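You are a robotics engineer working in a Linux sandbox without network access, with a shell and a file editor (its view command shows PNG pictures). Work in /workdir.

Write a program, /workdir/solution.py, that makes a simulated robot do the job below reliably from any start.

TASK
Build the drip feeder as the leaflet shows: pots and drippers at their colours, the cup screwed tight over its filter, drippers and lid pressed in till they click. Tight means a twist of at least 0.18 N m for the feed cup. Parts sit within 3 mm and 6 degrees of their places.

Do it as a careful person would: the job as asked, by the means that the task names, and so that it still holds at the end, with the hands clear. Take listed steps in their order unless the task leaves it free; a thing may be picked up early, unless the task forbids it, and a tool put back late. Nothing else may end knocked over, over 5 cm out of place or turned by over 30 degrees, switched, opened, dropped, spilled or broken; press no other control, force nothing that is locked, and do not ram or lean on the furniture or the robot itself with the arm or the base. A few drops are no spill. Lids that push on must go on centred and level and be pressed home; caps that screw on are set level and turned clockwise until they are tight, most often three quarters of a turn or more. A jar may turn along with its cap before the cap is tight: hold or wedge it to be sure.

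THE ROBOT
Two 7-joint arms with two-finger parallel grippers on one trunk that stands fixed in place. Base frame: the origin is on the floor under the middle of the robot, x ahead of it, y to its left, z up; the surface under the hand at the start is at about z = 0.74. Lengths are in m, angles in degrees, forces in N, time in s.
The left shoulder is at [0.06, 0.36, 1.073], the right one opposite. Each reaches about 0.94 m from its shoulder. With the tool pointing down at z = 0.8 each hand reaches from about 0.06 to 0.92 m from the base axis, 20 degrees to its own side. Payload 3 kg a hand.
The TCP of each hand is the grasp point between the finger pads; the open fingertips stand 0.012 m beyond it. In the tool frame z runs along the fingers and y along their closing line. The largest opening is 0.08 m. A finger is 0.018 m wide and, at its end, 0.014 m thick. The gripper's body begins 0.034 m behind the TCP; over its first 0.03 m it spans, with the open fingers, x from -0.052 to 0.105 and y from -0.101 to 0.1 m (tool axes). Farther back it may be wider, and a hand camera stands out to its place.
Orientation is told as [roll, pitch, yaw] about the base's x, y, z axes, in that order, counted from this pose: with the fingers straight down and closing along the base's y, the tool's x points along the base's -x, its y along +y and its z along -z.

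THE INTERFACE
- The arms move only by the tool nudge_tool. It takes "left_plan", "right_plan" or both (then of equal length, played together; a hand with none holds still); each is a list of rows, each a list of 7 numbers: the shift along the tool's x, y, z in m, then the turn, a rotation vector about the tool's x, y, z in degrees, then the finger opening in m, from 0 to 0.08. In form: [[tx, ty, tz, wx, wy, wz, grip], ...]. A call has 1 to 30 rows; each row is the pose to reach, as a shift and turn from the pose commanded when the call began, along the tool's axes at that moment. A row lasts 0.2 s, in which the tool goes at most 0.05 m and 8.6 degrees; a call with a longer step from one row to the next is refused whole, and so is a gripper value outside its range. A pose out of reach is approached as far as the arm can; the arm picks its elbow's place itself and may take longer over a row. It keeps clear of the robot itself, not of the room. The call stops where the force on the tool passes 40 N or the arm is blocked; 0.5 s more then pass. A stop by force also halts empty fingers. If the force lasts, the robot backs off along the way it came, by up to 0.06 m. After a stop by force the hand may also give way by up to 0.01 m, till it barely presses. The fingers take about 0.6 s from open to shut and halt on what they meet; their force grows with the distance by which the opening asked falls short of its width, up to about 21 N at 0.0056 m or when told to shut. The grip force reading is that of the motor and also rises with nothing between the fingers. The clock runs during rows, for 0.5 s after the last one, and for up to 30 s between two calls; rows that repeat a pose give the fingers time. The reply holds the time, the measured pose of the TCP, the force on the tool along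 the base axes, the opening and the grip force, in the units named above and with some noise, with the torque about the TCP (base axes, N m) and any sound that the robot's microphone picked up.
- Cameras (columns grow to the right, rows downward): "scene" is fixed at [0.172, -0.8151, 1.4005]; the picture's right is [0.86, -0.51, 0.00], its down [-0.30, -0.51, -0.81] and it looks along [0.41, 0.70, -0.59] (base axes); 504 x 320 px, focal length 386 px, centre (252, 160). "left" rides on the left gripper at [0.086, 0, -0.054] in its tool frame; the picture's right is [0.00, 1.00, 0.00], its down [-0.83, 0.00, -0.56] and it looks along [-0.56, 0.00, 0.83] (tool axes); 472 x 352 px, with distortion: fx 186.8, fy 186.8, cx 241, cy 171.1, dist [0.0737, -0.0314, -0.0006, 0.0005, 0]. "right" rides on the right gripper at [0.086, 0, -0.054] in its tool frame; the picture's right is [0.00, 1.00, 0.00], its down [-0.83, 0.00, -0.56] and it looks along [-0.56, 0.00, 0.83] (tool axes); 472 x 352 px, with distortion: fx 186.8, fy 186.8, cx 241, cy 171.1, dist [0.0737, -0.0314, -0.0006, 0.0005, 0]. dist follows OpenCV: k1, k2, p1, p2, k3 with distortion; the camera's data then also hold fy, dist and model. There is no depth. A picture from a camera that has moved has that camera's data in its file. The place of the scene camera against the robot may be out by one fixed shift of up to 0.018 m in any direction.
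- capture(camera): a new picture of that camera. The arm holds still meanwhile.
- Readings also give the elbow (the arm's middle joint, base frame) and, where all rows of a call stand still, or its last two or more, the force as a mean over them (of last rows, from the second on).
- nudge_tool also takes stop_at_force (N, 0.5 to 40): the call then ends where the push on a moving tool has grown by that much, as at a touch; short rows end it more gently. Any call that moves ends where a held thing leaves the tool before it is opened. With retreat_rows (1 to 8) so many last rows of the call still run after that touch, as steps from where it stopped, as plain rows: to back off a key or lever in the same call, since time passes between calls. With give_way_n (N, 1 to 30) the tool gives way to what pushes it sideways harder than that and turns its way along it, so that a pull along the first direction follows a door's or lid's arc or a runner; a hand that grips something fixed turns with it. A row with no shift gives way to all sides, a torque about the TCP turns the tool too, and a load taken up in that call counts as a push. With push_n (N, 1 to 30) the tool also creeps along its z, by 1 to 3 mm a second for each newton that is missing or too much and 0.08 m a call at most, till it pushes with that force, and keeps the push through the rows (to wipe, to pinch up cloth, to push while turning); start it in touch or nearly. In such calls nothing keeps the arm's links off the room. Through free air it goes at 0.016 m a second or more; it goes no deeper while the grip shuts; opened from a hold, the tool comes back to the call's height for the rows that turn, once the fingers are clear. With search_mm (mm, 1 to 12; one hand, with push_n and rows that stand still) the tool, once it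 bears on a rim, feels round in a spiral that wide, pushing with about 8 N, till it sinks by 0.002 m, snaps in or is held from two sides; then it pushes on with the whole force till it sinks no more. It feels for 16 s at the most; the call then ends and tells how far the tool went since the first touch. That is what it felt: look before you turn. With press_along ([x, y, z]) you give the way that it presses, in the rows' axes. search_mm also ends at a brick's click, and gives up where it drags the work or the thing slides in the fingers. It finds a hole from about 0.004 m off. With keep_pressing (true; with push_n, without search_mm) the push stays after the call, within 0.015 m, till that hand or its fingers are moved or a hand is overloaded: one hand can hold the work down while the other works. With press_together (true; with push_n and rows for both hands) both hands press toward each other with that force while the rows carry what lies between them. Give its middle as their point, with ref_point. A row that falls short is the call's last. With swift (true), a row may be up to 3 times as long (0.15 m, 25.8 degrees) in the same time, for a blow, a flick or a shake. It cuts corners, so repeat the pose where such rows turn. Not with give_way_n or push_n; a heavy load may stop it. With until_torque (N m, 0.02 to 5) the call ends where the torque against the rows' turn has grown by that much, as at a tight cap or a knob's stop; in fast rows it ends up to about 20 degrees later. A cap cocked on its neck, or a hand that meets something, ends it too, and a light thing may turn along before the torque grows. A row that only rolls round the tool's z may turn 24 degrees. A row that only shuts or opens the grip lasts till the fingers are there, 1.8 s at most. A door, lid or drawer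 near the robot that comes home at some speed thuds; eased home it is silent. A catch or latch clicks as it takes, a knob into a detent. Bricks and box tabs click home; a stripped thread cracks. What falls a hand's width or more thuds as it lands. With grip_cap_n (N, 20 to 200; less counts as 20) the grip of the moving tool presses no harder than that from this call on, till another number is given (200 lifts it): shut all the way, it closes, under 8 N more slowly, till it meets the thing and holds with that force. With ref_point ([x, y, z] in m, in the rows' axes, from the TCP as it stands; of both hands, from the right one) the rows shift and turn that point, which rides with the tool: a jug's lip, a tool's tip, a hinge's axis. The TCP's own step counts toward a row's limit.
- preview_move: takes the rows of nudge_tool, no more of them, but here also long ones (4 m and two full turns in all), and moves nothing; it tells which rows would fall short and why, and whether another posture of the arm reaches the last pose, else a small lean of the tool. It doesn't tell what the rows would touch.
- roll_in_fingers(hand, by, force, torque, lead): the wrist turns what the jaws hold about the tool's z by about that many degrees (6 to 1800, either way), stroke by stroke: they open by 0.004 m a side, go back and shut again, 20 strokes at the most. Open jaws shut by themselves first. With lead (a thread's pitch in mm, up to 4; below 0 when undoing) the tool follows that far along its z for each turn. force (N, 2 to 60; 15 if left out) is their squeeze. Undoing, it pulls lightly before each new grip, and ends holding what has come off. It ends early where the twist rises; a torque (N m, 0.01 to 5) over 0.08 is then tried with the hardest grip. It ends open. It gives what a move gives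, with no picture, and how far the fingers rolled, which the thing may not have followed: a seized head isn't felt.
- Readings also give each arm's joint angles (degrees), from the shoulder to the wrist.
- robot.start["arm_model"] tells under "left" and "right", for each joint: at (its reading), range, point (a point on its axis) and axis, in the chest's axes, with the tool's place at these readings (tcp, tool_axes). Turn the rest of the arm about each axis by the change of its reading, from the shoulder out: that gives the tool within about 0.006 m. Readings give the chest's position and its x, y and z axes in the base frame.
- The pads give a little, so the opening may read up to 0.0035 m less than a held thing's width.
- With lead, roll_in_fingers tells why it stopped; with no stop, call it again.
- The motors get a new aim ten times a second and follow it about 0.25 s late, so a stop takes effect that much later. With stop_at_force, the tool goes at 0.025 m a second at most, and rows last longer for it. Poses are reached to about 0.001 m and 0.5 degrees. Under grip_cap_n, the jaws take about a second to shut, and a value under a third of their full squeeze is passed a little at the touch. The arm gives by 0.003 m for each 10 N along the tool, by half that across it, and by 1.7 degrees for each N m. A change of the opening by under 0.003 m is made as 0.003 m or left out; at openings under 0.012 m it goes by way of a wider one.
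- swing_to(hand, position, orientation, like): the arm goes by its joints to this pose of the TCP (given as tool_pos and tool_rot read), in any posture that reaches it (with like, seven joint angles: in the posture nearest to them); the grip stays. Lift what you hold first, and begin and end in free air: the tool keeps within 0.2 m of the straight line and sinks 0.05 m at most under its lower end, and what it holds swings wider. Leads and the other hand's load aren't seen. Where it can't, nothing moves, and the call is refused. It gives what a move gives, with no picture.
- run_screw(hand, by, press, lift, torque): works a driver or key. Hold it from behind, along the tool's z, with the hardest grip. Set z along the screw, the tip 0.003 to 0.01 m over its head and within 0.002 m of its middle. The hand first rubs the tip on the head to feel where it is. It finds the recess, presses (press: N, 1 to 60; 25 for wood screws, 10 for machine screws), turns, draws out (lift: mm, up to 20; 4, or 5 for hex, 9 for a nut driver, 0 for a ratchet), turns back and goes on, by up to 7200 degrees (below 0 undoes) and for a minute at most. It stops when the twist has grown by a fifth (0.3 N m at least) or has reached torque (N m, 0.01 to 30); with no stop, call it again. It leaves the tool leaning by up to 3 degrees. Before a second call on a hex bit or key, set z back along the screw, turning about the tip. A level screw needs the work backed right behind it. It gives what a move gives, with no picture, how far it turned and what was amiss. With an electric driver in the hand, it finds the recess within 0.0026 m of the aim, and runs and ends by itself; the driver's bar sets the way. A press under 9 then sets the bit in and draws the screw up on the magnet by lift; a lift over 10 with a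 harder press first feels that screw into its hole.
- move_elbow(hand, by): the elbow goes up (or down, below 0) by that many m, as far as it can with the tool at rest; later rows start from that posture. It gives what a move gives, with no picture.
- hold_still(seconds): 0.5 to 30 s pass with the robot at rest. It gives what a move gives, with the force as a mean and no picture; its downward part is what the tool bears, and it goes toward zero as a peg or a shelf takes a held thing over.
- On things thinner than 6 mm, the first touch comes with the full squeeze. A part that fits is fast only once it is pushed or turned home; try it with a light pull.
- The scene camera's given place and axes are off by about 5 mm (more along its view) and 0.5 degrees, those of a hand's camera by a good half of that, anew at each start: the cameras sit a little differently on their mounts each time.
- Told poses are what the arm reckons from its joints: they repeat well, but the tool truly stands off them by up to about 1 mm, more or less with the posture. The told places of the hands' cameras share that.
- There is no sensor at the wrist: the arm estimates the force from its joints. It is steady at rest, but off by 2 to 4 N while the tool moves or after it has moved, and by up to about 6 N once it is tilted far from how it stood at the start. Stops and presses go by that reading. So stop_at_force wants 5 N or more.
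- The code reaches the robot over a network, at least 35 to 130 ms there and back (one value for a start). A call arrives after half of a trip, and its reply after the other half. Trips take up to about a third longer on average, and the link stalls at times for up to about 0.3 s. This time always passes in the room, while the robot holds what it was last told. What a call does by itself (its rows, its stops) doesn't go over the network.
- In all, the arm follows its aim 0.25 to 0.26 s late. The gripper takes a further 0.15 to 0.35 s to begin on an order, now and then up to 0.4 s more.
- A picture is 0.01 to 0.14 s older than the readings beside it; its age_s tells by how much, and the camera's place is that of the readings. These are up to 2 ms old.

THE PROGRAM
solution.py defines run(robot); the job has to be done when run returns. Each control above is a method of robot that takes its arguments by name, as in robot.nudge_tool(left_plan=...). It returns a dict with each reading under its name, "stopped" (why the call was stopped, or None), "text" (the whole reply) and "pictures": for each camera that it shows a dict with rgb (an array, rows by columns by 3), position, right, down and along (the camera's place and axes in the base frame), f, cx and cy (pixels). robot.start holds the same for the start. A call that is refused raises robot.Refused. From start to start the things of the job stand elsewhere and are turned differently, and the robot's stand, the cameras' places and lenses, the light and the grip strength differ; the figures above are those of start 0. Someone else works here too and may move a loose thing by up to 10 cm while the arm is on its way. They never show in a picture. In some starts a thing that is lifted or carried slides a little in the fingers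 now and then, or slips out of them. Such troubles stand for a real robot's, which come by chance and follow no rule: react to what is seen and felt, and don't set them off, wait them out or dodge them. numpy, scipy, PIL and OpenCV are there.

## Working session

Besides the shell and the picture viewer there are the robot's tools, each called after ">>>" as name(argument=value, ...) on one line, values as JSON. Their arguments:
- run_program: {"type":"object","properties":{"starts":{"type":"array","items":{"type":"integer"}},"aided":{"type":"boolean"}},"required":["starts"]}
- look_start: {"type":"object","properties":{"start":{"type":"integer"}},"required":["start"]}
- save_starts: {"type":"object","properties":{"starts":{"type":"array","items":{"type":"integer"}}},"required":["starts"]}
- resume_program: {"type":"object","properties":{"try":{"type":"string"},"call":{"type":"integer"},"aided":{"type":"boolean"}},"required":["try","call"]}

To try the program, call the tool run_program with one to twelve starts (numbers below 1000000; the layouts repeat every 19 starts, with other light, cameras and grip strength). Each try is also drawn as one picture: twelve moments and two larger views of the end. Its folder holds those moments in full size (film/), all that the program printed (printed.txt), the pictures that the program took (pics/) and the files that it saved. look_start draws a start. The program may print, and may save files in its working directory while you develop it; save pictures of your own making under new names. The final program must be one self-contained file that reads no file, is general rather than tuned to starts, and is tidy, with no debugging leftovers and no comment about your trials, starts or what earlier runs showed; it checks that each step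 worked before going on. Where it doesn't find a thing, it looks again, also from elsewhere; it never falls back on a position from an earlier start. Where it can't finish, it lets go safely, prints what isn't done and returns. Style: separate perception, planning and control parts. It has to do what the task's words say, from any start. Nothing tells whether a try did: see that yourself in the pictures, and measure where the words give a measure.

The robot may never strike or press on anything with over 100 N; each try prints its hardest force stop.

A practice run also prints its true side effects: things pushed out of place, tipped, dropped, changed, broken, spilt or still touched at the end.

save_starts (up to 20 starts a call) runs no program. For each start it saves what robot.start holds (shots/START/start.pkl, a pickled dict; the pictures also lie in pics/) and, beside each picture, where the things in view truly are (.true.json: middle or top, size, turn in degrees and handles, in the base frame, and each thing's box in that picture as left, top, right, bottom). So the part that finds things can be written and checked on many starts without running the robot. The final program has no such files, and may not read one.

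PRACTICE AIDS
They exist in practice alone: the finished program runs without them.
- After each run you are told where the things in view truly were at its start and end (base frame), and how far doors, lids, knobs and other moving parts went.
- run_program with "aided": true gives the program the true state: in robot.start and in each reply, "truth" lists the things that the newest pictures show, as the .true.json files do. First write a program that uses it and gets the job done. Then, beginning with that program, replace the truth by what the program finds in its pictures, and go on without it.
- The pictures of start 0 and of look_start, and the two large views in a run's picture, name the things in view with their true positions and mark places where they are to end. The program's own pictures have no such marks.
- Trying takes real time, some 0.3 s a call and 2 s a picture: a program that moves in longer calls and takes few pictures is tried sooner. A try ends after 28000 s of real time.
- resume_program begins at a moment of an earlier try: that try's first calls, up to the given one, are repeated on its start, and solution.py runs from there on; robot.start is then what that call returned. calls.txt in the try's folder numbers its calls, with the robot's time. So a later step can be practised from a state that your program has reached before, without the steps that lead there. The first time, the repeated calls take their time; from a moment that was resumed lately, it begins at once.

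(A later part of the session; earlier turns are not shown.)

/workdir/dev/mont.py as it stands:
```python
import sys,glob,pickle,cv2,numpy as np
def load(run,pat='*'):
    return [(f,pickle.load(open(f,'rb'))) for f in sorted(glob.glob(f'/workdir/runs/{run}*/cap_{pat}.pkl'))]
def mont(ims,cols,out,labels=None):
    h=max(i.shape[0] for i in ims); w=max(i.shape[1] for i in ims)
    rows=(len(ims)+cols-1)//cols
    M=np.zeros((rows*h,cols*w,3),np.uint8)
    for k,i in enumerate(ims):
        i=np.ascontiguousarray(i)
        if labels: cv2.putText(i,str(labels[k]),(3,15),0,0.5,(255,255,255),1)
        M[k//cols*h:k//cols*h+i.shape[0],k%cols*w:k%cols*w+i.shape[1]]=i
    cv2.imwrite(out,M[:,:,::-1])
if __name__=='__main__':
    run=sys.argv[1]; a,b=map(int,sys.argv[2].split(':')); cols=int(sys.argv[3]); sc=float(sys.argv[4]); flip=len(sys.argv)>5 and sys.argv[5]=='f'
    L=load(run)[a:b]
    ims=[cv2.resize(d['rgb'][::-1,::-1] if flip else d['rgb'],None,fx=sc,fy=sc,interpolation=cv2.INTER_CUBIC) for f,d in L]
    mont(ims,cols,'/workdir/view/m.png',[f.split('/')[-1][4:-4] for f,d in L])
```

```bash
cd /workdir/runs; grep -v "remeasure board\|slide miss\| search " 016_start3/log.txt | cut -c1-180 | head -150
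```

```text
[26 26s] calibrate [-0.4,0.8,0.8] [0.31,-0.06,0.39] 0.91 [747.6,-99.8,772.8] [1.34,1.41,1.3]
[50 54s] calibrate [1.4,-3.1,-1.5] [-0.56,-0.04,0.33] 0.94 [749.1,-99.7,772.9] [1.1,1.08,0.98]
[50 54s] PLAN red pot right c1.5 tilt10 lean10 w54/68 final=True 5.9s
[59 80s]   settle red pot 0.91 0.0 [-0.1,-0.5,-1.2] ERR[0.0,0.6,0.2] tilt 0.0/0
[62 83s]   settle red pot 0.89 0.0 [0.1,0.1,0.1] ERR[0.1,0.7,0.3] tilt 0.0/0
[73 100s]   held red pot shares [0.79,0.79] d [0.7,-0.6,-1.0] [0.2,0.1,-0.0] ERR[-1.1,-0.3,1.2] tilt 0.3/0
[73 100s]   remeasure stand True 0.76 0.7 [-2.4,-0.3,-0.3] [0.1,0.1,0.1] [746.6,-100.0,772.7]
[76 103s]   held red pot shares [0.62,0.52] d [1.0,-0.4,-1.0] [-0.1,0.5,-0.1] ERR[-1.2,-0.4,0.8] tilt 0.8/1
[76 103s]   remeasure stand True 0.85 0.49 [1.0,-0.8,-0.3] [-0.1,-0.2,0.2] [747.7,-100.7,772.4]
[80 110s]     nudge 7.0 [0.733, -0.0173, 0.8092] [0.8, 0.7, -0.8] 0.0526 stopped in row 12 (right hand): TOUCH
[87 118s]   seated red pot False 0.54 0.06 [-4.5,3.2,4.8] 1.3 ERR[-0.5,0.2,-0.7] tilt 0.1/0
[96 129s]   remeasure stand True 0.79 3.1 [-0.7,0.7,0.4] [0.1,0.3,-0.3] [747.0,-100.0,772.8]
[96 129s]   seated red pot True 0.73 0.25 [-0.3,-1.4,1.9] 2.1 ERR[-0.6,1.0,-0.1] tilt 0.2/0
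[96 129s] PRINT fitted the red pot
[96 129s] PLAN green pot right c1.0 tilt0 lean0 w54/68 final=True 2.8s
[102 140s]   settle green pot 0.84 0.0 [-1.0,1.1,-1.2] ERR[-1.1,1.6,0.2] tilt 0.0/0
[105 142s]   settle green pot 0.74 0.0 [-0.4,0.0,-0.2] ERR[-1.5,1.6,0.1] tilt 0.0/0
[116 159s]   held green pot shares [0.54,0.55] d [2.1,-0.0,-0.9] [0.3,-0.7,-0.0] ERR[0.0,0.7,0.8] tilt 0.6/0
[116 159s]   remeasure stand True 0.85 1.0 [0.8,0.5,-0.2] [-0.1,-0.1,0.0] [747.8,-99.5,772.6]
[119 162s]   held green pot shares [0.59,0.59] d [1.8,-0.2,-0.9] [0.3,-0.1,-0.0] ERR[0.3,0.4,1.2] tilt 0.3/1
[119 162s]   remeasure stand True 0.66 0.66 [0.2,0.1,0.3] [-0.0,0.0,-0.0] [748.0,-99.4,772.9]
[127 173s]   seated green pot True 0.87 0.11 [0.2,0.5,0.2] 2.4 ERR[0.2,0.6,-0.0] tilt 0.1/0
[127 173s] PRINT fitted the green pot
[127 173s] PLAN yellow pot right c2.1 tilt10 lean10 w54/68 final=True 2.9s
[134 184s]   settle yellow pot 0.78 0.0 [-3.3,-0.3,-1.1] ERR[-2.3,0.2,0.1] tilt 0.0/0
[137 186s]   settle yellow pot 0.83 0.0 [0.2,0.2,-0.1] ERR[-2.1,0.4,-0.1] tilt 0.1/0
[148 203s]   held yellow pot shares [0.85,0.85] d [1.9,-0.6,-1.0] [0.3,0.0,0.0] ERR[0.3,0.5,1.0] tilt 0.1/0
[148 203s]   remeasure stand True 0.64 0.63 [-0.1,0.1,-0.0] [0.1,0.0,0.0] [747.9,-99.3,772.9]
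[151 206s]   held yellow pot shares [0.86,0.84] d [1.9,-0.6,-1.2] [0.2,0.3,-0.0] ERR[-0.1,0.9,0.9] tilt 0.4/0
[151 206s]   remeasure stand True 0.84 0.46 [-0.0,0.0,0.1] [0.0,-0.0,0.1] [747.8,-99.3,773.0]
[155 213s]     nudge 7.0 [0.7335, -0.1829, 0.8088] [0.0, 2.3, -0.7] 0.0523 stopped in row 11 (right hand): TOUCH
[160 218s]   seated yellow pot True 0.57 0.07 [0.7,1.3,0.2] 1.0 ERR[0.2,-0.4,-0.1] tilt 0.2/0
[160 218s] PRINT fitted the yellow pot
[160 218s] PLAN rail right c1.3 tilt20 lean20 w16/30 final=True 2.3s
[167 229s]   settle rail 0.72 0.0 [-1.0,1.2,-0.2] ERR[-1.8,1.5,-0.1] tilt 0.0/0
[170 231s]   settle rail 0.66 0.0 [0.1,-0.1,0.0] ERR[-1.7,1.4,-0.1] tilt 0.1/0
[180 245s]   held rail shares [0.52,0.53] d [1.6,0.4,0.1] [0.1,-0.2,-0.2] ERR[-1.2,0.5,-0.3] tilt 0.6/1
[180 245s]   remeasure stand True 0.57 0.58 [-1.2,0.6,-0.2] [-0.2,-0.1,0.3] [746.6,-98.7,772.8]
[183 248s]   held rail shares [0.51,0.5] d [1.8,0.4,0.0] [0.0,-0.1,-0.2] ERR[-1.6,0.2,0.1] tilt 1.1/1
[183 248s]   remeasure stand True 0.55 0.56 [-0.7,0.1,-0.5] [0.0,-0.0,-0.2] [745.9,-98.6,772.3]
[187 254s]     nudge 7.0 [0.7706, -0.099, 0.8845] [1.3, -0.8, 0.0] 0.0152 stopped in row 6 (right hand): TOUCH
[188 255s]     nudge 7.0 [0.7708, -0.0996, 0.883] [0.4, 0.7, -1.7] 0.0152 stopped in row 4 (right hand): TOUCH
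[189 258s]     nudge 9.0 [0.7723, -0.0999, 0.8736] [1.8, 0.3, 0.0] 0.0152 the right tool went since the first touch: [0.0007, 0.0002, -0.0053] stopped in row 3 (right hand): it san
[194 264s]   seated rail True 0.74 0.8 [0.3,-0.6,-0.3] 0.2 ERR[-2.4,1.6,-0.1] tilt 0.9/1
[194 264s] PRINT fitted the rail
[194 264s] PLAN red dripper left c4.7 tilt27 lean50 w21/35 final=True 4.3s
[203 283s]   settle red dripper 0.88 0.0 [-0.2,0.3,-0.8] ERR[1.3,-0.2,-0.1] tilt 77.0/77
[206 286s]   settle red dripper 0.89 0.0 [-0.0,0.3,0.3] ERR[1.3,0.0,0.3] tilt 77.0/77
[218 302s]   held red dripper shares [0.83,0.72] d [-0.3,0.1,-1.3] [0.1,-0.7,0.2] ERR[2.9,0.9,2.5] tilt 0.4/2
[218 302s]   remeasure rail True 0.83 0.37 [3.1,-2.0,0.5] [-0.0,-0.1,-0.1] ERR[0.7,-0.4,0.4] tilt 1.1/1
[221 305s]   held red dripper shares [0.77,0.76] d [0.3,-0.2,-1.6] [0.2,-0.1,0.2] ERR[2.1,1.1,3.4] tilt 1.6/2
[221 305s]   remeasure rail True 0.82 0.39 [-0.1,0.6,0.9] [0.1,0.1,-0.2] ERR[0.6,0.1,1.3] tilt 1.0/1
[225 311s]     nudge 7.0 [0.7459, -0.0169, 0.9165] [-2.6, -1.8, -1.6] 0.0207 stopped in row 8 (left hand): TOUCH
[226 312s]     nudge 7.0 [0.7462, -0.0173, 0.9155] [-3.2, -1.6, -1.4] 0.0207 stopped in row 3 (left hand): TOUCH
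[227 322s]     nudge 9.0 [0.743, -0.0171, 0.8945] [-2.9, -1.1, 0.5] 0.0207 the left tool went since the first touch: [-0.0032, 0.0002, -0.0007] stopped in row 3 (left hand): it san
[234 331s]   remeasure rail True 0.94 0.97 [-1.4,0.1,-0.9] [-0.0,-0.2,0.3] ERR[0.1,0.4,0.5] tilt 1.2/1
[238 338s]     nudge 7.0 [0.7469, -0.015, 0.9079] [-0.3, 0.3, 0.3] 0.0 stopped in row 7 (left hand): TOUCH
[242 348s]     nudge 33.0 [0.7469, -0.0151, 0.9065] [-5.8, 2.3, 21.3] 0.0 heard: snap
[248 355s]   seated red dripper True 0.85 0.09 [-1.8,-0.2,1.7] 0.4 ERR[-0.1,0.3,-0.4] tilt 1.2/1
[248 355s] PRINT fitted the red dripper
[248 355s] PLAN green dripper right c4.6 tilt27 lean50 w21/35 final=True 4.3s
[257 372s]   settle green dripper 0.9 0.0 [-0.3,1.0,0.3] ERR[0.0,0.2,0.5] tilt 77.0/77
[260 374s]   settle green dripper 0.82 0.0 [-0.2,-0.0,0.0] ERR[-0.2,0.2,0.5] tilt 77.0/77
[272 392s]   held green dripper shares [0.63,0.47] d [0.1,0.3,1.6] [-0.3,-2.5,0.3] ERR[-1.7,2.6,-0.3] tilt 2.0/1
[272 392s]   remeasure rail True 0.71 0.33 [-1.1,0.5,-0.2] [0.2,0.2,-0.2] ERR[-0.9,0.7,0.2] tilt 1.0/1
[275 395s]   held green dripper shares [0.6,0.65] d [0.3,0.3,1.5] [-0.4,-2.4,0.4] ERR[-1.7,2.2,0.1] tilt 0.8/3
[275 395s]   remeasure rail True 0.53 0.35 [0.1,0.2,0.0] [0.0,-0.1,0.1] ERR[-0.9,0.9,0.3] tilt 1.1/1
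[285 411s]   remeasure rail True 0.92 0.89 [0.2,-1.0,-0.6] [-0.1,-0.0,0.2] ERR[-0.7,0.1,-0.3] tilt 1.1/1
[289 417s]     nudge 7.0 [0.7458, -0.0998, 0.9073] [0.4, 2.0, -0.8] 0.0 stopped in row 7 (right hand): TOUCH
[290 421s]     nudge 26.0 [0.7462, -0.0998, 0.906] [-6.0, -0.4, 17.2] 0.0 heard: snap
[295 427s]   seated green dripper False 0.89 0.1 [-1.5,-1.0,3.3] 1.7 ERR[-0.6,-0.0,-1.1] tilt 1.1/1
[304 436s]   remeasure rail True 0.89 2.42 [0.0,-0.0,0.0] [-0.1,0.2,-0.1] ERR[-0.6,0.1,-0.3] tilt 0.9/1
[304 436s]   seated green dripper True 0.84 0.28 [-0.5,-0.5,0.4] 1.2 ERR[-0.5,-0.0,-1.1] tilt 0.9/1
[304 436s] PRINT fitted the green dripper
[304 436s] PLAN yellow dripper right c6.5 tilt3 lean80 w21/35 final=False 7.1s
[310 453s]   settle yellow dripper 0.83 0.0 [-0.5,1.7,0.6] ERR[-1.4,1.6,0.4] tilt 77.0/77
[313 456s]   settle yellow dripper 0.78 0.0 [-0.0,-0.0,0.1] ERR[-1.5,1.5,0.5] tilt 77.0/77
[324 472s]   held yellow dripper shares [0.85,0.86] d [1.4,-0.1,0.3] [0.1,1.0,0.0] ERR[-1.8,1.4,0.2] tilt 76.1/77
[332 483s]   settle yellow dripper 0.86 0.0 [-1.2,1.0,-0.4] ERR[-1.4,1.8,0.3] tilt 77.0/77
[332 483s] PLAN yellow dripper right c4.3 tilt37 lean40 w21/35 final=True 4.4s
[336 493s]   settle yellow dripper 0.87 0.0 [0.4,-1.7,0.4] ERR[-1.0,0.1,0.6] tilt 77.0/77
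[339 496s]   settle yellow dripper 0.86 0.0 [0.2,0.1,0.1] ERR[-0.8,0.2,0.7] tilt 77.0/77
[349 514s]   held yellow dripper shares [0.71,0.73] d [-0.6,-0.1,0.3] [0.2,-0.7,-0.1] ERR[-1.1,1.8,-0.1] tilt 1.0/1
[349 514s]   remeasure rail True 0.75 0.55 [0.2,0.9,0.2] [0.1,0.0,-0.1] ERR[-0.4,0.9,-0.2] tilt 0.9/1
[352 516s]   held yellow dripper shares [0.79,0.79] d [-0.8,-0.1,0.5] [0.2,-0.8,-0.2] ERR[-1.4,2.3,-0.4] tilt 1.0/2
[352 516s]   remeasure rail True 0.51 0.38 [-0.2,1.1,0.2] [0.1,-0.2,-0.2] ERR[-0.7,1.9,0.1] tilt 1.0/1
[363 534s]   remeasure rail True 0.93 0.77 [0.3,-2.1,-0.3] [-0.0,0.1,0.4] ERR[-0.4,0.1,-0.3] tilt 1.0/1
[367 540s]     nudge 7.0 [0.7468, -0.185, 0.9075] [-1.0, 2.1, 0.5] 0.0 stopped in row 7 (right hand): TOUCH
[369 546s]     nudge 26.0 [0.7472, -0.185, 0.9062] [-5.3, 0.0, 21.8] 0.0 heard: snap
[375 553s]   seated yellow dripper False 0.77 0.08 [-3.0,0.3,4.0] 0.7 ERR[-0.1,-0.0,-1.2] tilt 1.0/1
[384 562s]   remeasure rail True 0.87 1.99 [-0.3,-0.2,0.0] [-0.1,0.2,-0.1] ERR[-0.7,-0.2,-0.4] tilt 0.8/1
[384 562s]   seated yellow dripper True 0.76 0.24 [-0.3,0.7,0.4] 1.6 ERR[-0.5,-0.2,-1.1] tilt 0.8/1
[384 562s] PRINT fitted the yellow dripper
[384 562s] PLAN filter left c2.9 tilt30 lean30 w34/48 final=True 3.2s
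[393 580s]   settle filter 0.78 0.0 [0.2,0.5,-0.5] ERR[1.5,1.0,-0.2] tilt 0.0/0
[396 582s]   settle filter 0.75 0.0 [-0.0,0.2,0.2] ERR[1.5,1.1,0.0] tilt 0.1/0
[405 597s]   held filter shares [0.4,0.39] d [-0.4,-0.1,-1.0] [0.5,0.9,-0.3] ERR[-0.4,0.5,0.5] tilt 0.5/1
[405 597s]   remeasure rail True 0.79 0.39 [0.8,0.9,-0.2] [-0.3,-0.1,0.3] ERR[0.1,1.0,-0.5] tilt 1.0/1
[408 600s]   held filter shares [0.48,0.4] d [-2.9,-0.5,0.4] [0.4,0.0,-0.2] ERR[1.1,-0.5,0.9] tilt 2.0/2
[408 600s]   remeasure rail True 0.62 0.3 [0.5,0.2,-0.5] [0.2,0.2,-0.5] ERR[0.6,0.9,-1.1] tilt 0.7/1
[417 612s]   seated filter True 0.86 0.17 [0.8,-0.2,1.2] 1.6 ERR[0.8,0.9,-1.3] tilt 0.7/1
[417 612s] PRINT fitted the filter
[417 612s] PLAN cup right c0.3 tilt0 lean0 w58/72 final=True 2.8s
[426 629s]   settle cup 0.67 0.0 [0.5,1.4,0.1] ERR[-0.3,1.3,-0.1] tilt 0.0/0
[429 631s]   settle cup 0.56 0.0 [0.2,0.0,-0.3] ERR[-0.1,1.4,-0.4] tilt 0.0/0
[438 645s]   held cup shares [0.46,0.33] d [0.8,0.2,0.4] [-0.3,0.2,0.0] ERR[0.1,1.5,-1.1] tilt 0.7/1
[438 645s]   remeasure rail True 0.92 0.51 [-0.9,-0.0,0.1] [-0.0,-0.0,0.2] ERR[-0.3,1.0,-1.0] tilt 0.8/1
[441 648s]   held cup shares [0.44,0.33] d [1.0,0.2,0.3] [-0.2,0.2,0.0] ERR[-0.0,1.3,-1.0] tilt 0.8/1
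[441 648s]   remeasure rail True 0.86 0.43 [0.1,-0.1,0.6] [0.1,0.1,0.0] ERR[-0.2,0.8,-0.4] tilt 0.7/1
[448 686s]     roll_ 360 [0.8066, -0.0998, 0.9548] [0.5, 1.5, -1.4] 0.0718 fingers rolled: 360.0 strokes: 4
[449 723s]     roll_ 360 [0.8078, -0.0999, 0.9519] [1.9, 0.5, -0.2] 0.0718 fingers rolled: 314.0 strokes: 5 stopped: the twist at the wrist rose to the torque asked for
[454 728s]   seated cup True 0.87 0.46 [0.2,0.4,-0.5] 0.6 ERR[0.2,0.9,-0.4] tilt 0.7/1
[454 728s] PRINT fitted the cup
[454 728s] PLAN lid left c2.5 tilt30 lean30 w18/32 final=True 1.5s
[463 743s]   settle lid 0.8 0.0 [0.4,0.1,0.3] ERR[2.0,0.1,1.2] tilt 0.0/0
[466 746s]   settle lid 0.66 0.0 [0.3,-0.0,0.3] ERR[2.3,0.1,1.4] tilt 0.0/0
[476 759s]   held lid shares [0.14,0.39] d [-17.7,-0.4,0.8] [0.8,14.0,0.4] ERR[-9.6,3.1,-8.0] tilt 14.7/1
[476 759s]   remeasure cup True 0.66 0.2 [0.9,-0.3,0.1] [0.1,0.3,0.0] ERR[1.4,0.6,-0.3] tilt 0.4/1
[476 759s] PRINT lid: there is no room for the hand
[476 759s] PRINT lid: there is no room for the hand
[482 767s]   held lid shares [0.31,0.33] d [-0.1,-0.0,0.0] [0.1,-0.1,0.0] ERR[15.1,-3.5,-3.9] tilt 0.1/14
[490 778s]   settle lid 0.97 0.0 [-12.4,4.3,0.9] ERR[0.7,0.4,0.9] tilt 0.0/0
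[490 778s] PLAN lid right c0.7 tilt10 lean10 w18/32 final=True 1.2s
[499 791s]   settle lid 0.95 0.0 [-0.8,-0.0,-0.7] ERR[-0.1,0.4,0.2] tilt 0.0/0
[502 793s]   settle lid 0.88 0.0 [0.0,-0.1,-0.0] ERR[-0.1,0.2,0.2] tilt 0.0/0
[511 806s]   held lid shares [0.83,0.83] d [0.6,-0.2,0.1] [-0.1,4.6,0.0] ERR[-0.9,1.3,0.6] tilt 4.6/0
[511 806s]   remeasure cup True 0.81 0.43 [-1.3,1.0,-0.0] [0.0,-0.4,-0.0] ERR[-0.2,1.6,-0.3] tilt 0.8/1
[514 809s]   held lid shares [0.63,0.64] d [1.1,-0.1,-0.1] [0.1,5.1,-0.0] ERR[-1.2,0.5,0.3] tilt 1.2/5
[514 809s]   remeasure cup True 0.45 0.19 [0.3,0.1,0.1] [0.3,-0.4,0.0] ERR[-0.2,1.5,-0.2] tilt 1.2/1
[519 820s]     nudge 25.0 [0.8053, -0.1005, 0.985] [0.5, 0.8, 14.4] 0.0168 heard: snap
[526 828s]   seated lid True 0.61 0.15 [-0.3,-0.8,1.8] 0.9 ERR[-0.2,1.2,-1.0] tilt 1.2/1
[526 828s] PRINT fitted the lid
[549 856s]   remeasure stand True 0.62 1.77 [2.7,-1.1,0.3] [-0.1,0.0,0.3] [748.6,-99.7,772.6]
[549 856s]   seated red pot False 0.74 0.42 [-0.1,-0.9,4.2] 2.3 ERR[1.2,1.3,-0.6] tilt 0.2/0
[549 856s]   seated green pot True 0.74 0.42 [-0.3,0.3,1.1] 1.2 ERR[0.8,0.3,-0.3] tilt 0.2/0
[549 856s]   seated yellow pot False 0.77 0.41 [-0.5,0.8,3.5] 0.7 ERR[1.5,-0.7,-0.1] tilt 0.2/0
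[549 856s]   seated rail True 0.88 2.44 [-0.9,-0.5,-0.3] 0.4 ERR[1.4,0.9,0.2] tilt 1.0/1
[549 856s]   seated red dripper True 0.78 0.39 [0.4,0.2,-1.6] 2.7 ERR[0.8,0.6,-0.9] tilt 1.0/1
[549 856s]   seated green dripper True 0.73 0.4 [-0.7,-0.2,-1.2] 0.8 ERR[1.5,0.6,-0.6] tilt 1.0/1
[549 856s]   seated yellow dripper True 0.67 0.32 [-0.6,-0.7,-0.6] 3.4 ERR[2.1,0.6,-0.4] tilt 1.0/1
[549 856s]   seated cup True 0.52 0.87 [-0.7,-1.1,2.1] 1.8 ERR[1.6,1.2,0.4] tilt 1.0/1
[549 856s]   seated lid False 0.64 0.55 [1.2,-1.5,1.2] 10.3 ERR[1.8,1.4,-0.4] tilt 1.0/1
[549 856s] PRINT the red pot is not seen in its seat at the end
[549 856s] PRINT the yellow pot is not seen in its seat at the end
[549 856s] PRINT the lid is not seen in its seat at the end
[552 861s] END real 771 cpu 64
```

```bash
cd /workdir/runs; grep -v "remeasure board\|slide miss\| search " 016_start4/log.txt | cut -c1-170 | grep -v "seated.*True\|fitted the" | head -120
```

```text
[27 26s] calibrate [-2.4,1.2,0.5] [0.08,0.02,0.08] 0.84 [748.2,-99.5,773.0] [1.02,1.06,1.08]
[51 53s] calibrate [-1.2,-0.9,0.3] [-0.21,0.01,0.15] 0.92 [749.4,-100.5,772.8] [0.94,0.96,0.92]
[51 53s] PLAN red pot left c1.1 tilt0 lean0 w54/68 final=True 5.4s
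[56 75s]   settle red pot 0.88 0.0 [-0.2,-1.1,-1.4] ERR[1.4,-3.4,-0.2] tilt 0.0/0
[59 78s]   settle red pot 0.86 0.0 [0.3,-0.1,0.2] ERR[1.6,-3.5,0.0] tilt 0.0/0
[68 91s]   held red pot shares [0.84,0.85] d [-0.7,0.1,-1.4] [0.1,-0.7,0.0] ERR[2.1,-0.9,0.7] tilt 0.7/0
[68 91s]   remeasure stand True 0.82 0.8 [0.9,-1.3,-0.4] [-0.2,-0.3,0.0] [750.3,-101.8,772.4]
[71 94s]   held red pot shares [0.68,0.68] d [-0.8,0.2,-1.3] [-0.2,-0.8,0.0] ERR[2.4,-0.9,0.7] tilt 0.4/0
[71 94s]   remeasure stand True 0.78 0.63 [-0.1,0.3,0.3] [-0.3,-0.2,-0.1] [750.2,-101.5,772.7]
[73 97s]     nudge 7.0 [0.7335, -0.0154, 0.8235] [0.6, 0.8, 1.7] 0.0524 stopped in row 6 (left hand): TOUCH
[74 98s]     nudge 7.0 [0.7334, -0.0163, 0.8236] [0.7, 0.1, 1.3] 0.0524 stopped in row 3 (left hand): TOUCH
[75 101s]     nudge 9.0 [0.7328, -0.0151, 0.8086] [-2.5, 1.7, 2.3] 0.0524 the left tool went since the first touch: [-0.0014, 0.0006, -0.0148] stopped in row 3 (left hand
[80 106s]   seated red pot False 0.62 0.07 [-1.7,3.8,9.6] 1.5 ERR[1.0,-1.4,-1.1] tilt 0.7/0
[90 118s]   remeasure stand True 0.75 2.92 [-0.3,0.6,-0.0] [0.2,0.5,0.0] [749.9,-100.9,772.7]
[90 118s] PLAN green pot right c1.0 tilt0 lean0 w54/68 final=True 3.2s
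[99 133s]   settle green pot 0.85 0.0 [-1.7,2.6,-1.2] ERR[-0.8,1.3,-0.0] tilt 0.0/0
[102 136s]   settle green pot 0.78 0.0 [0.3,0.3,0.6] ERR[-0.5,1.6,0.5] tilt 0.0/0
[113 151s]   held green pot shares [0.41,0.45] d [0.4,0.2,-0.7] [0.0,-0.3,0.0] ERR[0.0,2.0,1.3] tilt 0.2/0
[113 151s]   remeasure stand True 0.87 0.77 [-1.7,2.7,0.1] [0.2,0.1,-0.2] [748.2,-98.1,772.8]
[116 154s]   held green pot shares [0.49,0.49] d [-0.7,0.4,1.7] [-0.5,-0.4,0.0] ERR[-1.2,2.8,-1.0] tilt 0.7/0
[116 154s]   remeasure stand True 0.82 0.56 [-0.1,-0.2,0.3] [0.0,0.2,0.1] [748.1,-98.3,773.0]
[120 159s]     nudge 7.0 [0.7319, -0.0985, 0.8242] [1.3, -1.7, -0.4] 0.0527 stopped in row 7 (right hand): TOUCH
[121 161s]     nudge 7.0 [0.732, -0.0988, 0.8233] [0.1, -2.0, -1.3] 0.0527 stopped in row 4 (right hand): TOUCH
[122 170s]     nudge 9.0 [0.729, -0.1002, 0.8102] [1.0, -2.4, -1.5] 0.0527 the right tool went since the first touch: [-0.0032, -0.0016, 0.0004] stopped in row 3 (right h
[127 175s] PLAN yellow pot left c4.3 tilt20 lean20 w54/68 final=True 2.7s
[136 190s]   settle yellow pot 0.75 0.0 [0.4,-2.3,-0.8] ERR[0.7,-2.6,-0.1] tilt 0.0/0
[139 192s]   settle yellow pot 0.73 0.0 [0.3,0.2,0.4] ERR[1.0,-2.4,0.3] tilt 0.0/0
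[150 210s]   held yellow pot shares [0.69,0.63] d [-0.2,0.2,-1.3] [-0.0,-1.3,-0.1] ERR[0.9,-0.1,0.9] tilt 0.9/0
[150 210s]   remeasure stand True 0.93 0.68 [0.2,-2.7,-0.9] [0.0,-0.1,0.3] [748.3,-101.0,772.1]
[150 210s] PRINT yellow pot: there is no room for the hand
[150 210s] PRINT yellow pot: there is no room for the hand
[154 214s]   held yellow pot shares [0.81,0.82] d [-0.0,0.1,0.1] [-0.1,-0.4,0.0] ERR[1.7,-0.5,1.2] tilt 0.3/1
[162 224s]   settle yellow pot 0.9 0.0 [1.9,-0.7,-1.6] ERR[2.3,-0.4,0.0] tilt 0.0/0
[162 224s] PLAN yellow pot right c1.2 tilt0 lean0 w54/68 final=True 2.9s
[169 236s]   settle yellow pot 0.85 0.0 [-2.3,1.0,0.3] ERR[0.0,0.5,0.3] tilt 0.0/0
[172 238s]   settle yellow pot 0.87 0.0 [-0.2,0.0,0.3] ERR[-0.2,0.6,0.6] tilt 0.0/0
[183 255s]   held yellow pot shares [0.81,0.81] d [-0.5,0.6,-0.4] [0.0,-0.5,0.0] ERR[0.5,0.8,1.7] tilt 0.6/0
[183 255s]   remeasure stand True 0.79 0.71 [-0.5,2.2,0.1] [0.0,-0.3,-0.3] [747.8,-98.8,772.3]
[186 258s]   held yellow pot shares [0.8,0.81] d [-0.3,0.5,-0.6] [-0.1,0.1,0.0] ERR[0.2,0.6,2.1] tilt 0.6/1
[186 258s]   remeasure stand True 0.9 0.67 [-0.4,-0.6,0.6] [0.2,-0.1,0.1] [747.4,-99.3,772.8]
[189 262s]     nudge 7.0 [0.7311, -0.1853, 0.8239] [0.6, -2.7, -0.9] 0.0524 stopped in row 6 (right hand): TOUCH
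[190 263s]     nudge 7.0 [0.7313, -0.1851, 0.8234] [-0.1, -3.6, -4.6] 0.0524 stopped in row 3 (right hand): TOUCH
[191 281s]     nudge 9.0 [0.7276, -0.1851, 0.8096] [-0.9, -2.9, 4.9] 0.0521 the right tool went since the first touch: [-0.0036, -0.0001, -0.0003]
[197 288s] PLAN rail right c5.3 tilt18 lean18 w16/30 final=True 2.3s
[204 296s]   settle rail 0.84 0.0 [-0.3,1.4,-0.5] ERR[0.2,1.6,0.2] tilt 0.0/0
[207 299s]   settle rail 0.79 0.0 [0.0,-0.2,0.1] ERR[0.2,1.4,0.3] tilt 0.1/0
[217 313s]   held rail shares [0.61,0.6] d [1.7,-0.4,-0.3] [-1.0,-0.1,0.0] ERR[0.7,0.6,1.8] tilt 0.2/1
[217 313s]   remeasure stand True 0.77 0.42 [-1.9,0.0,0.2] [0.0,0.1,-0.6] [745.5,-99.3,773.0]
[220 316s]   held rail shares [0.59,0.59] d [1.4,-0.5,0.1] [-0.7,-0.3,0.1] ERR[0.4,0.6,1.0] tilt 1.6/2
[220 316s]   remeasure stand True 0.86 0.58 [0.0,-0.6,0.1] [-0.0,-0.0,0.0] [745.5,-99.9,773.1]
[222 319s]     nudge 7.0 [0.7426, -0.1353, 0.8856] [0.5, -1.3, -3.7] 0.0152 stopped in row 6 (right hand): TOUCH
[223 320s]     nudge 7.0 [0.7424, -0.1353, 0.8778] [-0.2, -1.6, 1.0] 0.0152 stopped in row 5 (right hand): TOUCH
[228 326s] PLAN red dripper left c5.9 tilt13 lean90 w21/35 final=False 7.4s
[237 345s]   settle red dripper 0.69 0.0 [1.7,0.4,-0.6] ERR[1.8,-0.3,0.2] tilt 77.0/77
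[237 345s] PRINT red dripper: there is no room for the hand
[237 345s] PLAN red dripper left c6.7 tilt13 lean90 w21/35 final=False 7.6s
[241 355s]   settle red dripper 0.62 0.0 [0.0,0.2,-0.2] ERR[1.9,-0.2,-0.0] tilt 77.0/77
[244 357s]   settle red dripper 0.57 0.0 [-0.1,-0.1,-0.4] ERR[1.8,-0.3,-0.4] tilt 77.0/77
[256 374s]   held red dripper shares [0.77,0.77] d [1.9,-1.6,-1.5] [0.1,1.4,-2.8] ERR[0.9,-0.1,-0.5] tilt 78.4/78
[264 384s]   settle red dripper 0.86 0.0 [1.9,-1.0,-0.5] ERR[1.3,0.0,0.1] tilt 77.0/77
[264 384s] PLAN red dripper left c4.3 tilt37 lean40 w21/35 final=True 4.0s
[269 393s]   settle red dripper 0.9 0.0 [0.3,-0.3,0.7] ERR[1.6,-0.3,0.8] tilt 77.0/77
[272 395s]   settle red dripper 0.88 0.0 [-0.1,0.4,0.2] ERR[1.5,0.1,1.0] tilt 77.0/77
[282 410s]   held red dripper shares [0.69,0.69] d [1.8,0.0,0.3] [0.1,-0.3,-0.2] ERR[2.8,-0.6,-0.3] tilt 1.2/2
[282 410s]   remeasure rail True 0.75 0.66 [1.9,-1.0,-0.5] [-0.2,0.3,-0.1] ERR[1.7,-0.4,0.1] tilt 1.0/1
[285 413s]   held red dripper shares [0.72,0.72] d [2.2,-0.0,-0.2] [-0.0,-0.1,0.1] ERR[3.3,0.4,-1.1] tilt 1.3/1
[285 413s]   remeasure rail True 0.63 0.49 [0.1,-0.9,-0.5] [-0.2,0.1,0.0] ERR[1.8,-1.2,-0.5] tilt 0.9/1
[289 418s]     nudge 7.0 [0.7478, -0.0143, 0.9245] [-1.1, 1.4, 1.3] 0.0208 stopped in row 6 (left hand): TOUCH
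[290 419s]     nudge 7.0 [0.7477, -0.0138, 0.9226] [-0.7, 1.8, 2.1] 0.0208 stopped in row 4 (left hand): TOUCH
[291 423s]     nudge 9.0 [0.746, -0.0117, 0.8951] [0.0, 0.3, 3.1] 0.0208 the left tool went since the first touch: [-0.0013, 0.0017, -0.0262] stopped in row 3 (left hand)
[298 433s]   remeasure rail True 0.96 1.02 [-1.3,0.6,0.2] [-0.0,-0.0,0.2] ERR[0.5,-0.5,-0.3] tilt 0.9/1
[302 439s]     nudge 7.0 [0.7458, -0.0158, 0.9074] [-0.4, 0.8, 3.2] 0.0 stopped in row 7 (left hand): TOUCH
[304 444s]     nudge 26.0 [0.7459, -0.0161, 0.9059] [-4.5, 2.9, 22.3] 0.0 heard: snap
[310 451s]   seated red dripper False 0.85 0.09 [-2.2,0.2,3.3] 1.2 ERR[1.2,-0.3,-1.4] tilt 0.9/1
[319 460s]   remeasure rail True 0.82 2.32 [0.1,-0.6,-0.4] [0.1,0.2,0.1] ERR[0.7,-1.1,-0.8] tilt 0.7/1
[319 460s] PLAN green dripper right c10.9 tilt32 lean90 w13/27 final=False 7.3s
[328 479s]   settle green dripper 0.86 0.0 [-0.9,0.8,-0.1] ERR[-1.4,0.8,0.6] tilt 77.0/77
[331 482s]   settle green dripper 0.85 0.0 [0.0,-0.0,0.7] ERR[-1.4,0.8,1.3] tilt 77.0/77
[336 491s] PRINT green dripper: there is no room for the hand
[336 491s] PRINT green dripper: there is no room for the hand
[336 491s] PRINT green dripper: there is no place to set it down
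[336 491s] PRINT green dripper: there is no place to set it down
[336 491s] PRINT green dripper: there is no place to set it down
[336 491s] PRINT green dripper: there is no place to set it down
[336 491s] PRINT green dripper: there is no place to set it down
[336 491s] PRINT green dripper: there is no place to set it down
[336 491s] PRINT green dripper: there is no place to set it down
[336 491s] PRINT green dripper: there is no place to set it down
[336 491s] PRINT the green dripper could not be fitted; not done: green dripper, yellow dripper, filter, cup, lid
[339 496s] END real 474 cpu 61
```

```bash
cd /workdir/dev; cat fm.py; python3 fm.py 016_start3 2 '476_held' '482_held' '466_part' '511_held'
```

```text
import sys,glob,cv2,numpy as np
from mont import mont
run=sys.argv[1]; cols=int(sys.argv[2]); fs=[]
for a in sys.argv[3:]: fs+=sorted(glob.glob(f'/workdir/runs/{run}/fit_{a}*.jpg'))
print([f.split('/')[-1] for f in fs])
ims=[cv2.imread(f)[:640,:,::-1] for f in fs]
if cols>2: ims=[cv2.resize(i,None,fx=2/cols,fy=2/cols,interpolation=cv2.INTER_AREA) for i in ims]
mont(ims,cols,'/workdir/view/m.png',[f.split('/')[-1] for f in fs])
[]Traceback (most recent call last):
  File "/workdir/dev/fm.py", line 8, in <module>
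    mont(ims,cols,'/workdir/view/m.png',[f.split('/')[-1] for f in fs])
    ~~~~^^^^^^^^^^^^^^^^^^^^^^^^^^^^^^^^^^^^^^^^^^^^^^^^^^^^^^^^^^^^^^^
  File "/workdir/dev/mont.py", line 5, in mont
    h=max(i.shape[0] for i in ims); w=max(i.shape[1] for i in ims)
ValueError: max() iterable argument is empty
```

View /workdir/view/m.png

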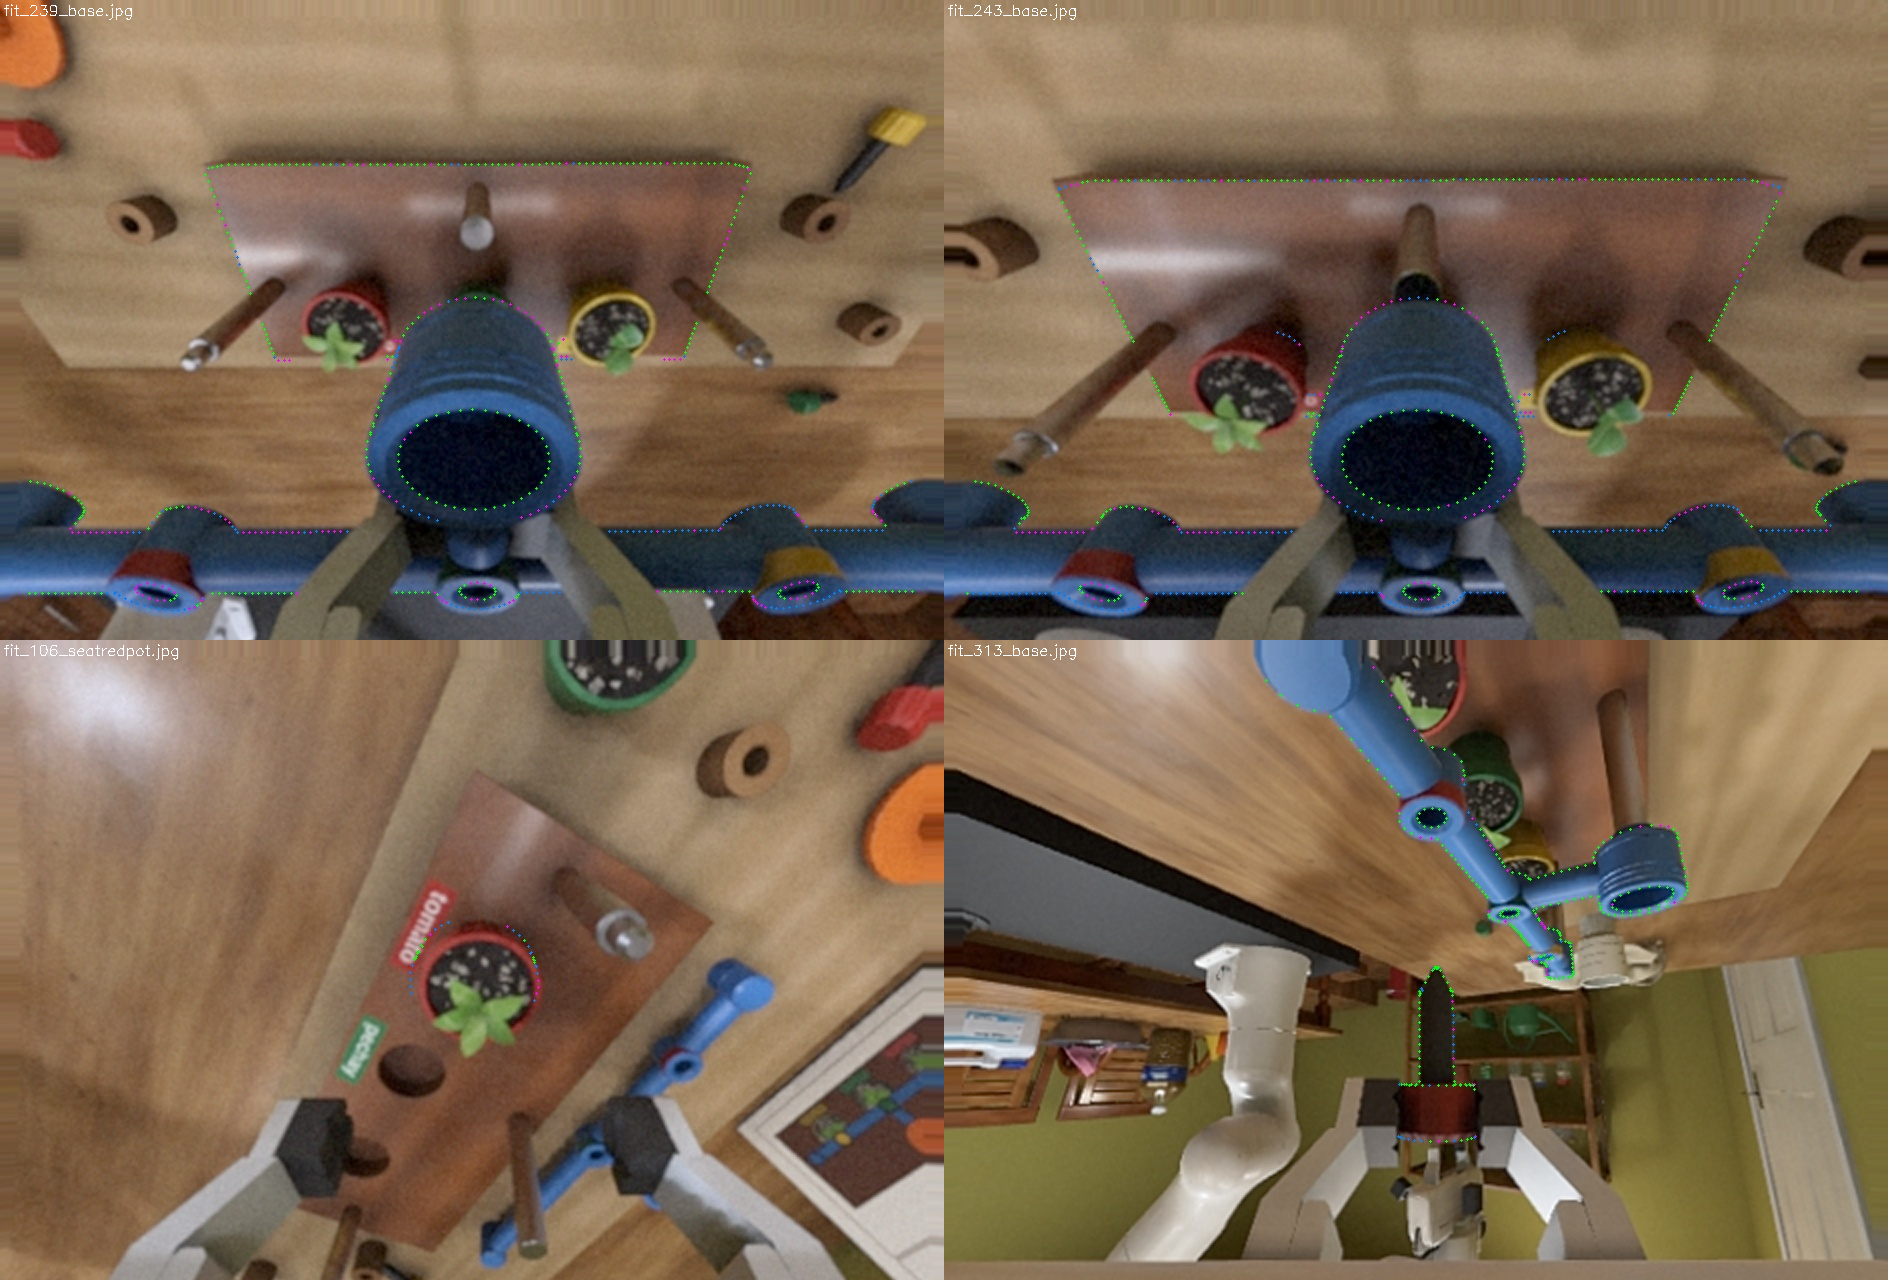

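```bash
cd /workdir/runs/016_start3; ls | grep fit_4[67] ; ls | grep "fit_[45][081]"; cd /workdir/dev; python3 fm.py 016_start3 2 '475_held' '481_held' '465_part' '510_held'
```

```text
fit_462_part.jpg
fit_465_part.jpg
fit_475_base.jpg
fit_475_held.jpg
fit_404_base.jpg
fit_404_held.jpg
fit_407_base.jpg
fit_407_held.jpg
fit_481_held.jpg
fit_489_part.jpg
fit_501_part.jpg
fit_510_base.jpg
fit_510_held.jpg
fit_513_base.jpg
fit_513_held.jpg
['fit_475_held.jpg', 'fit_481_held.jpg', 'fit_465_part.jpg', 'fit_510_held.jpg']
```

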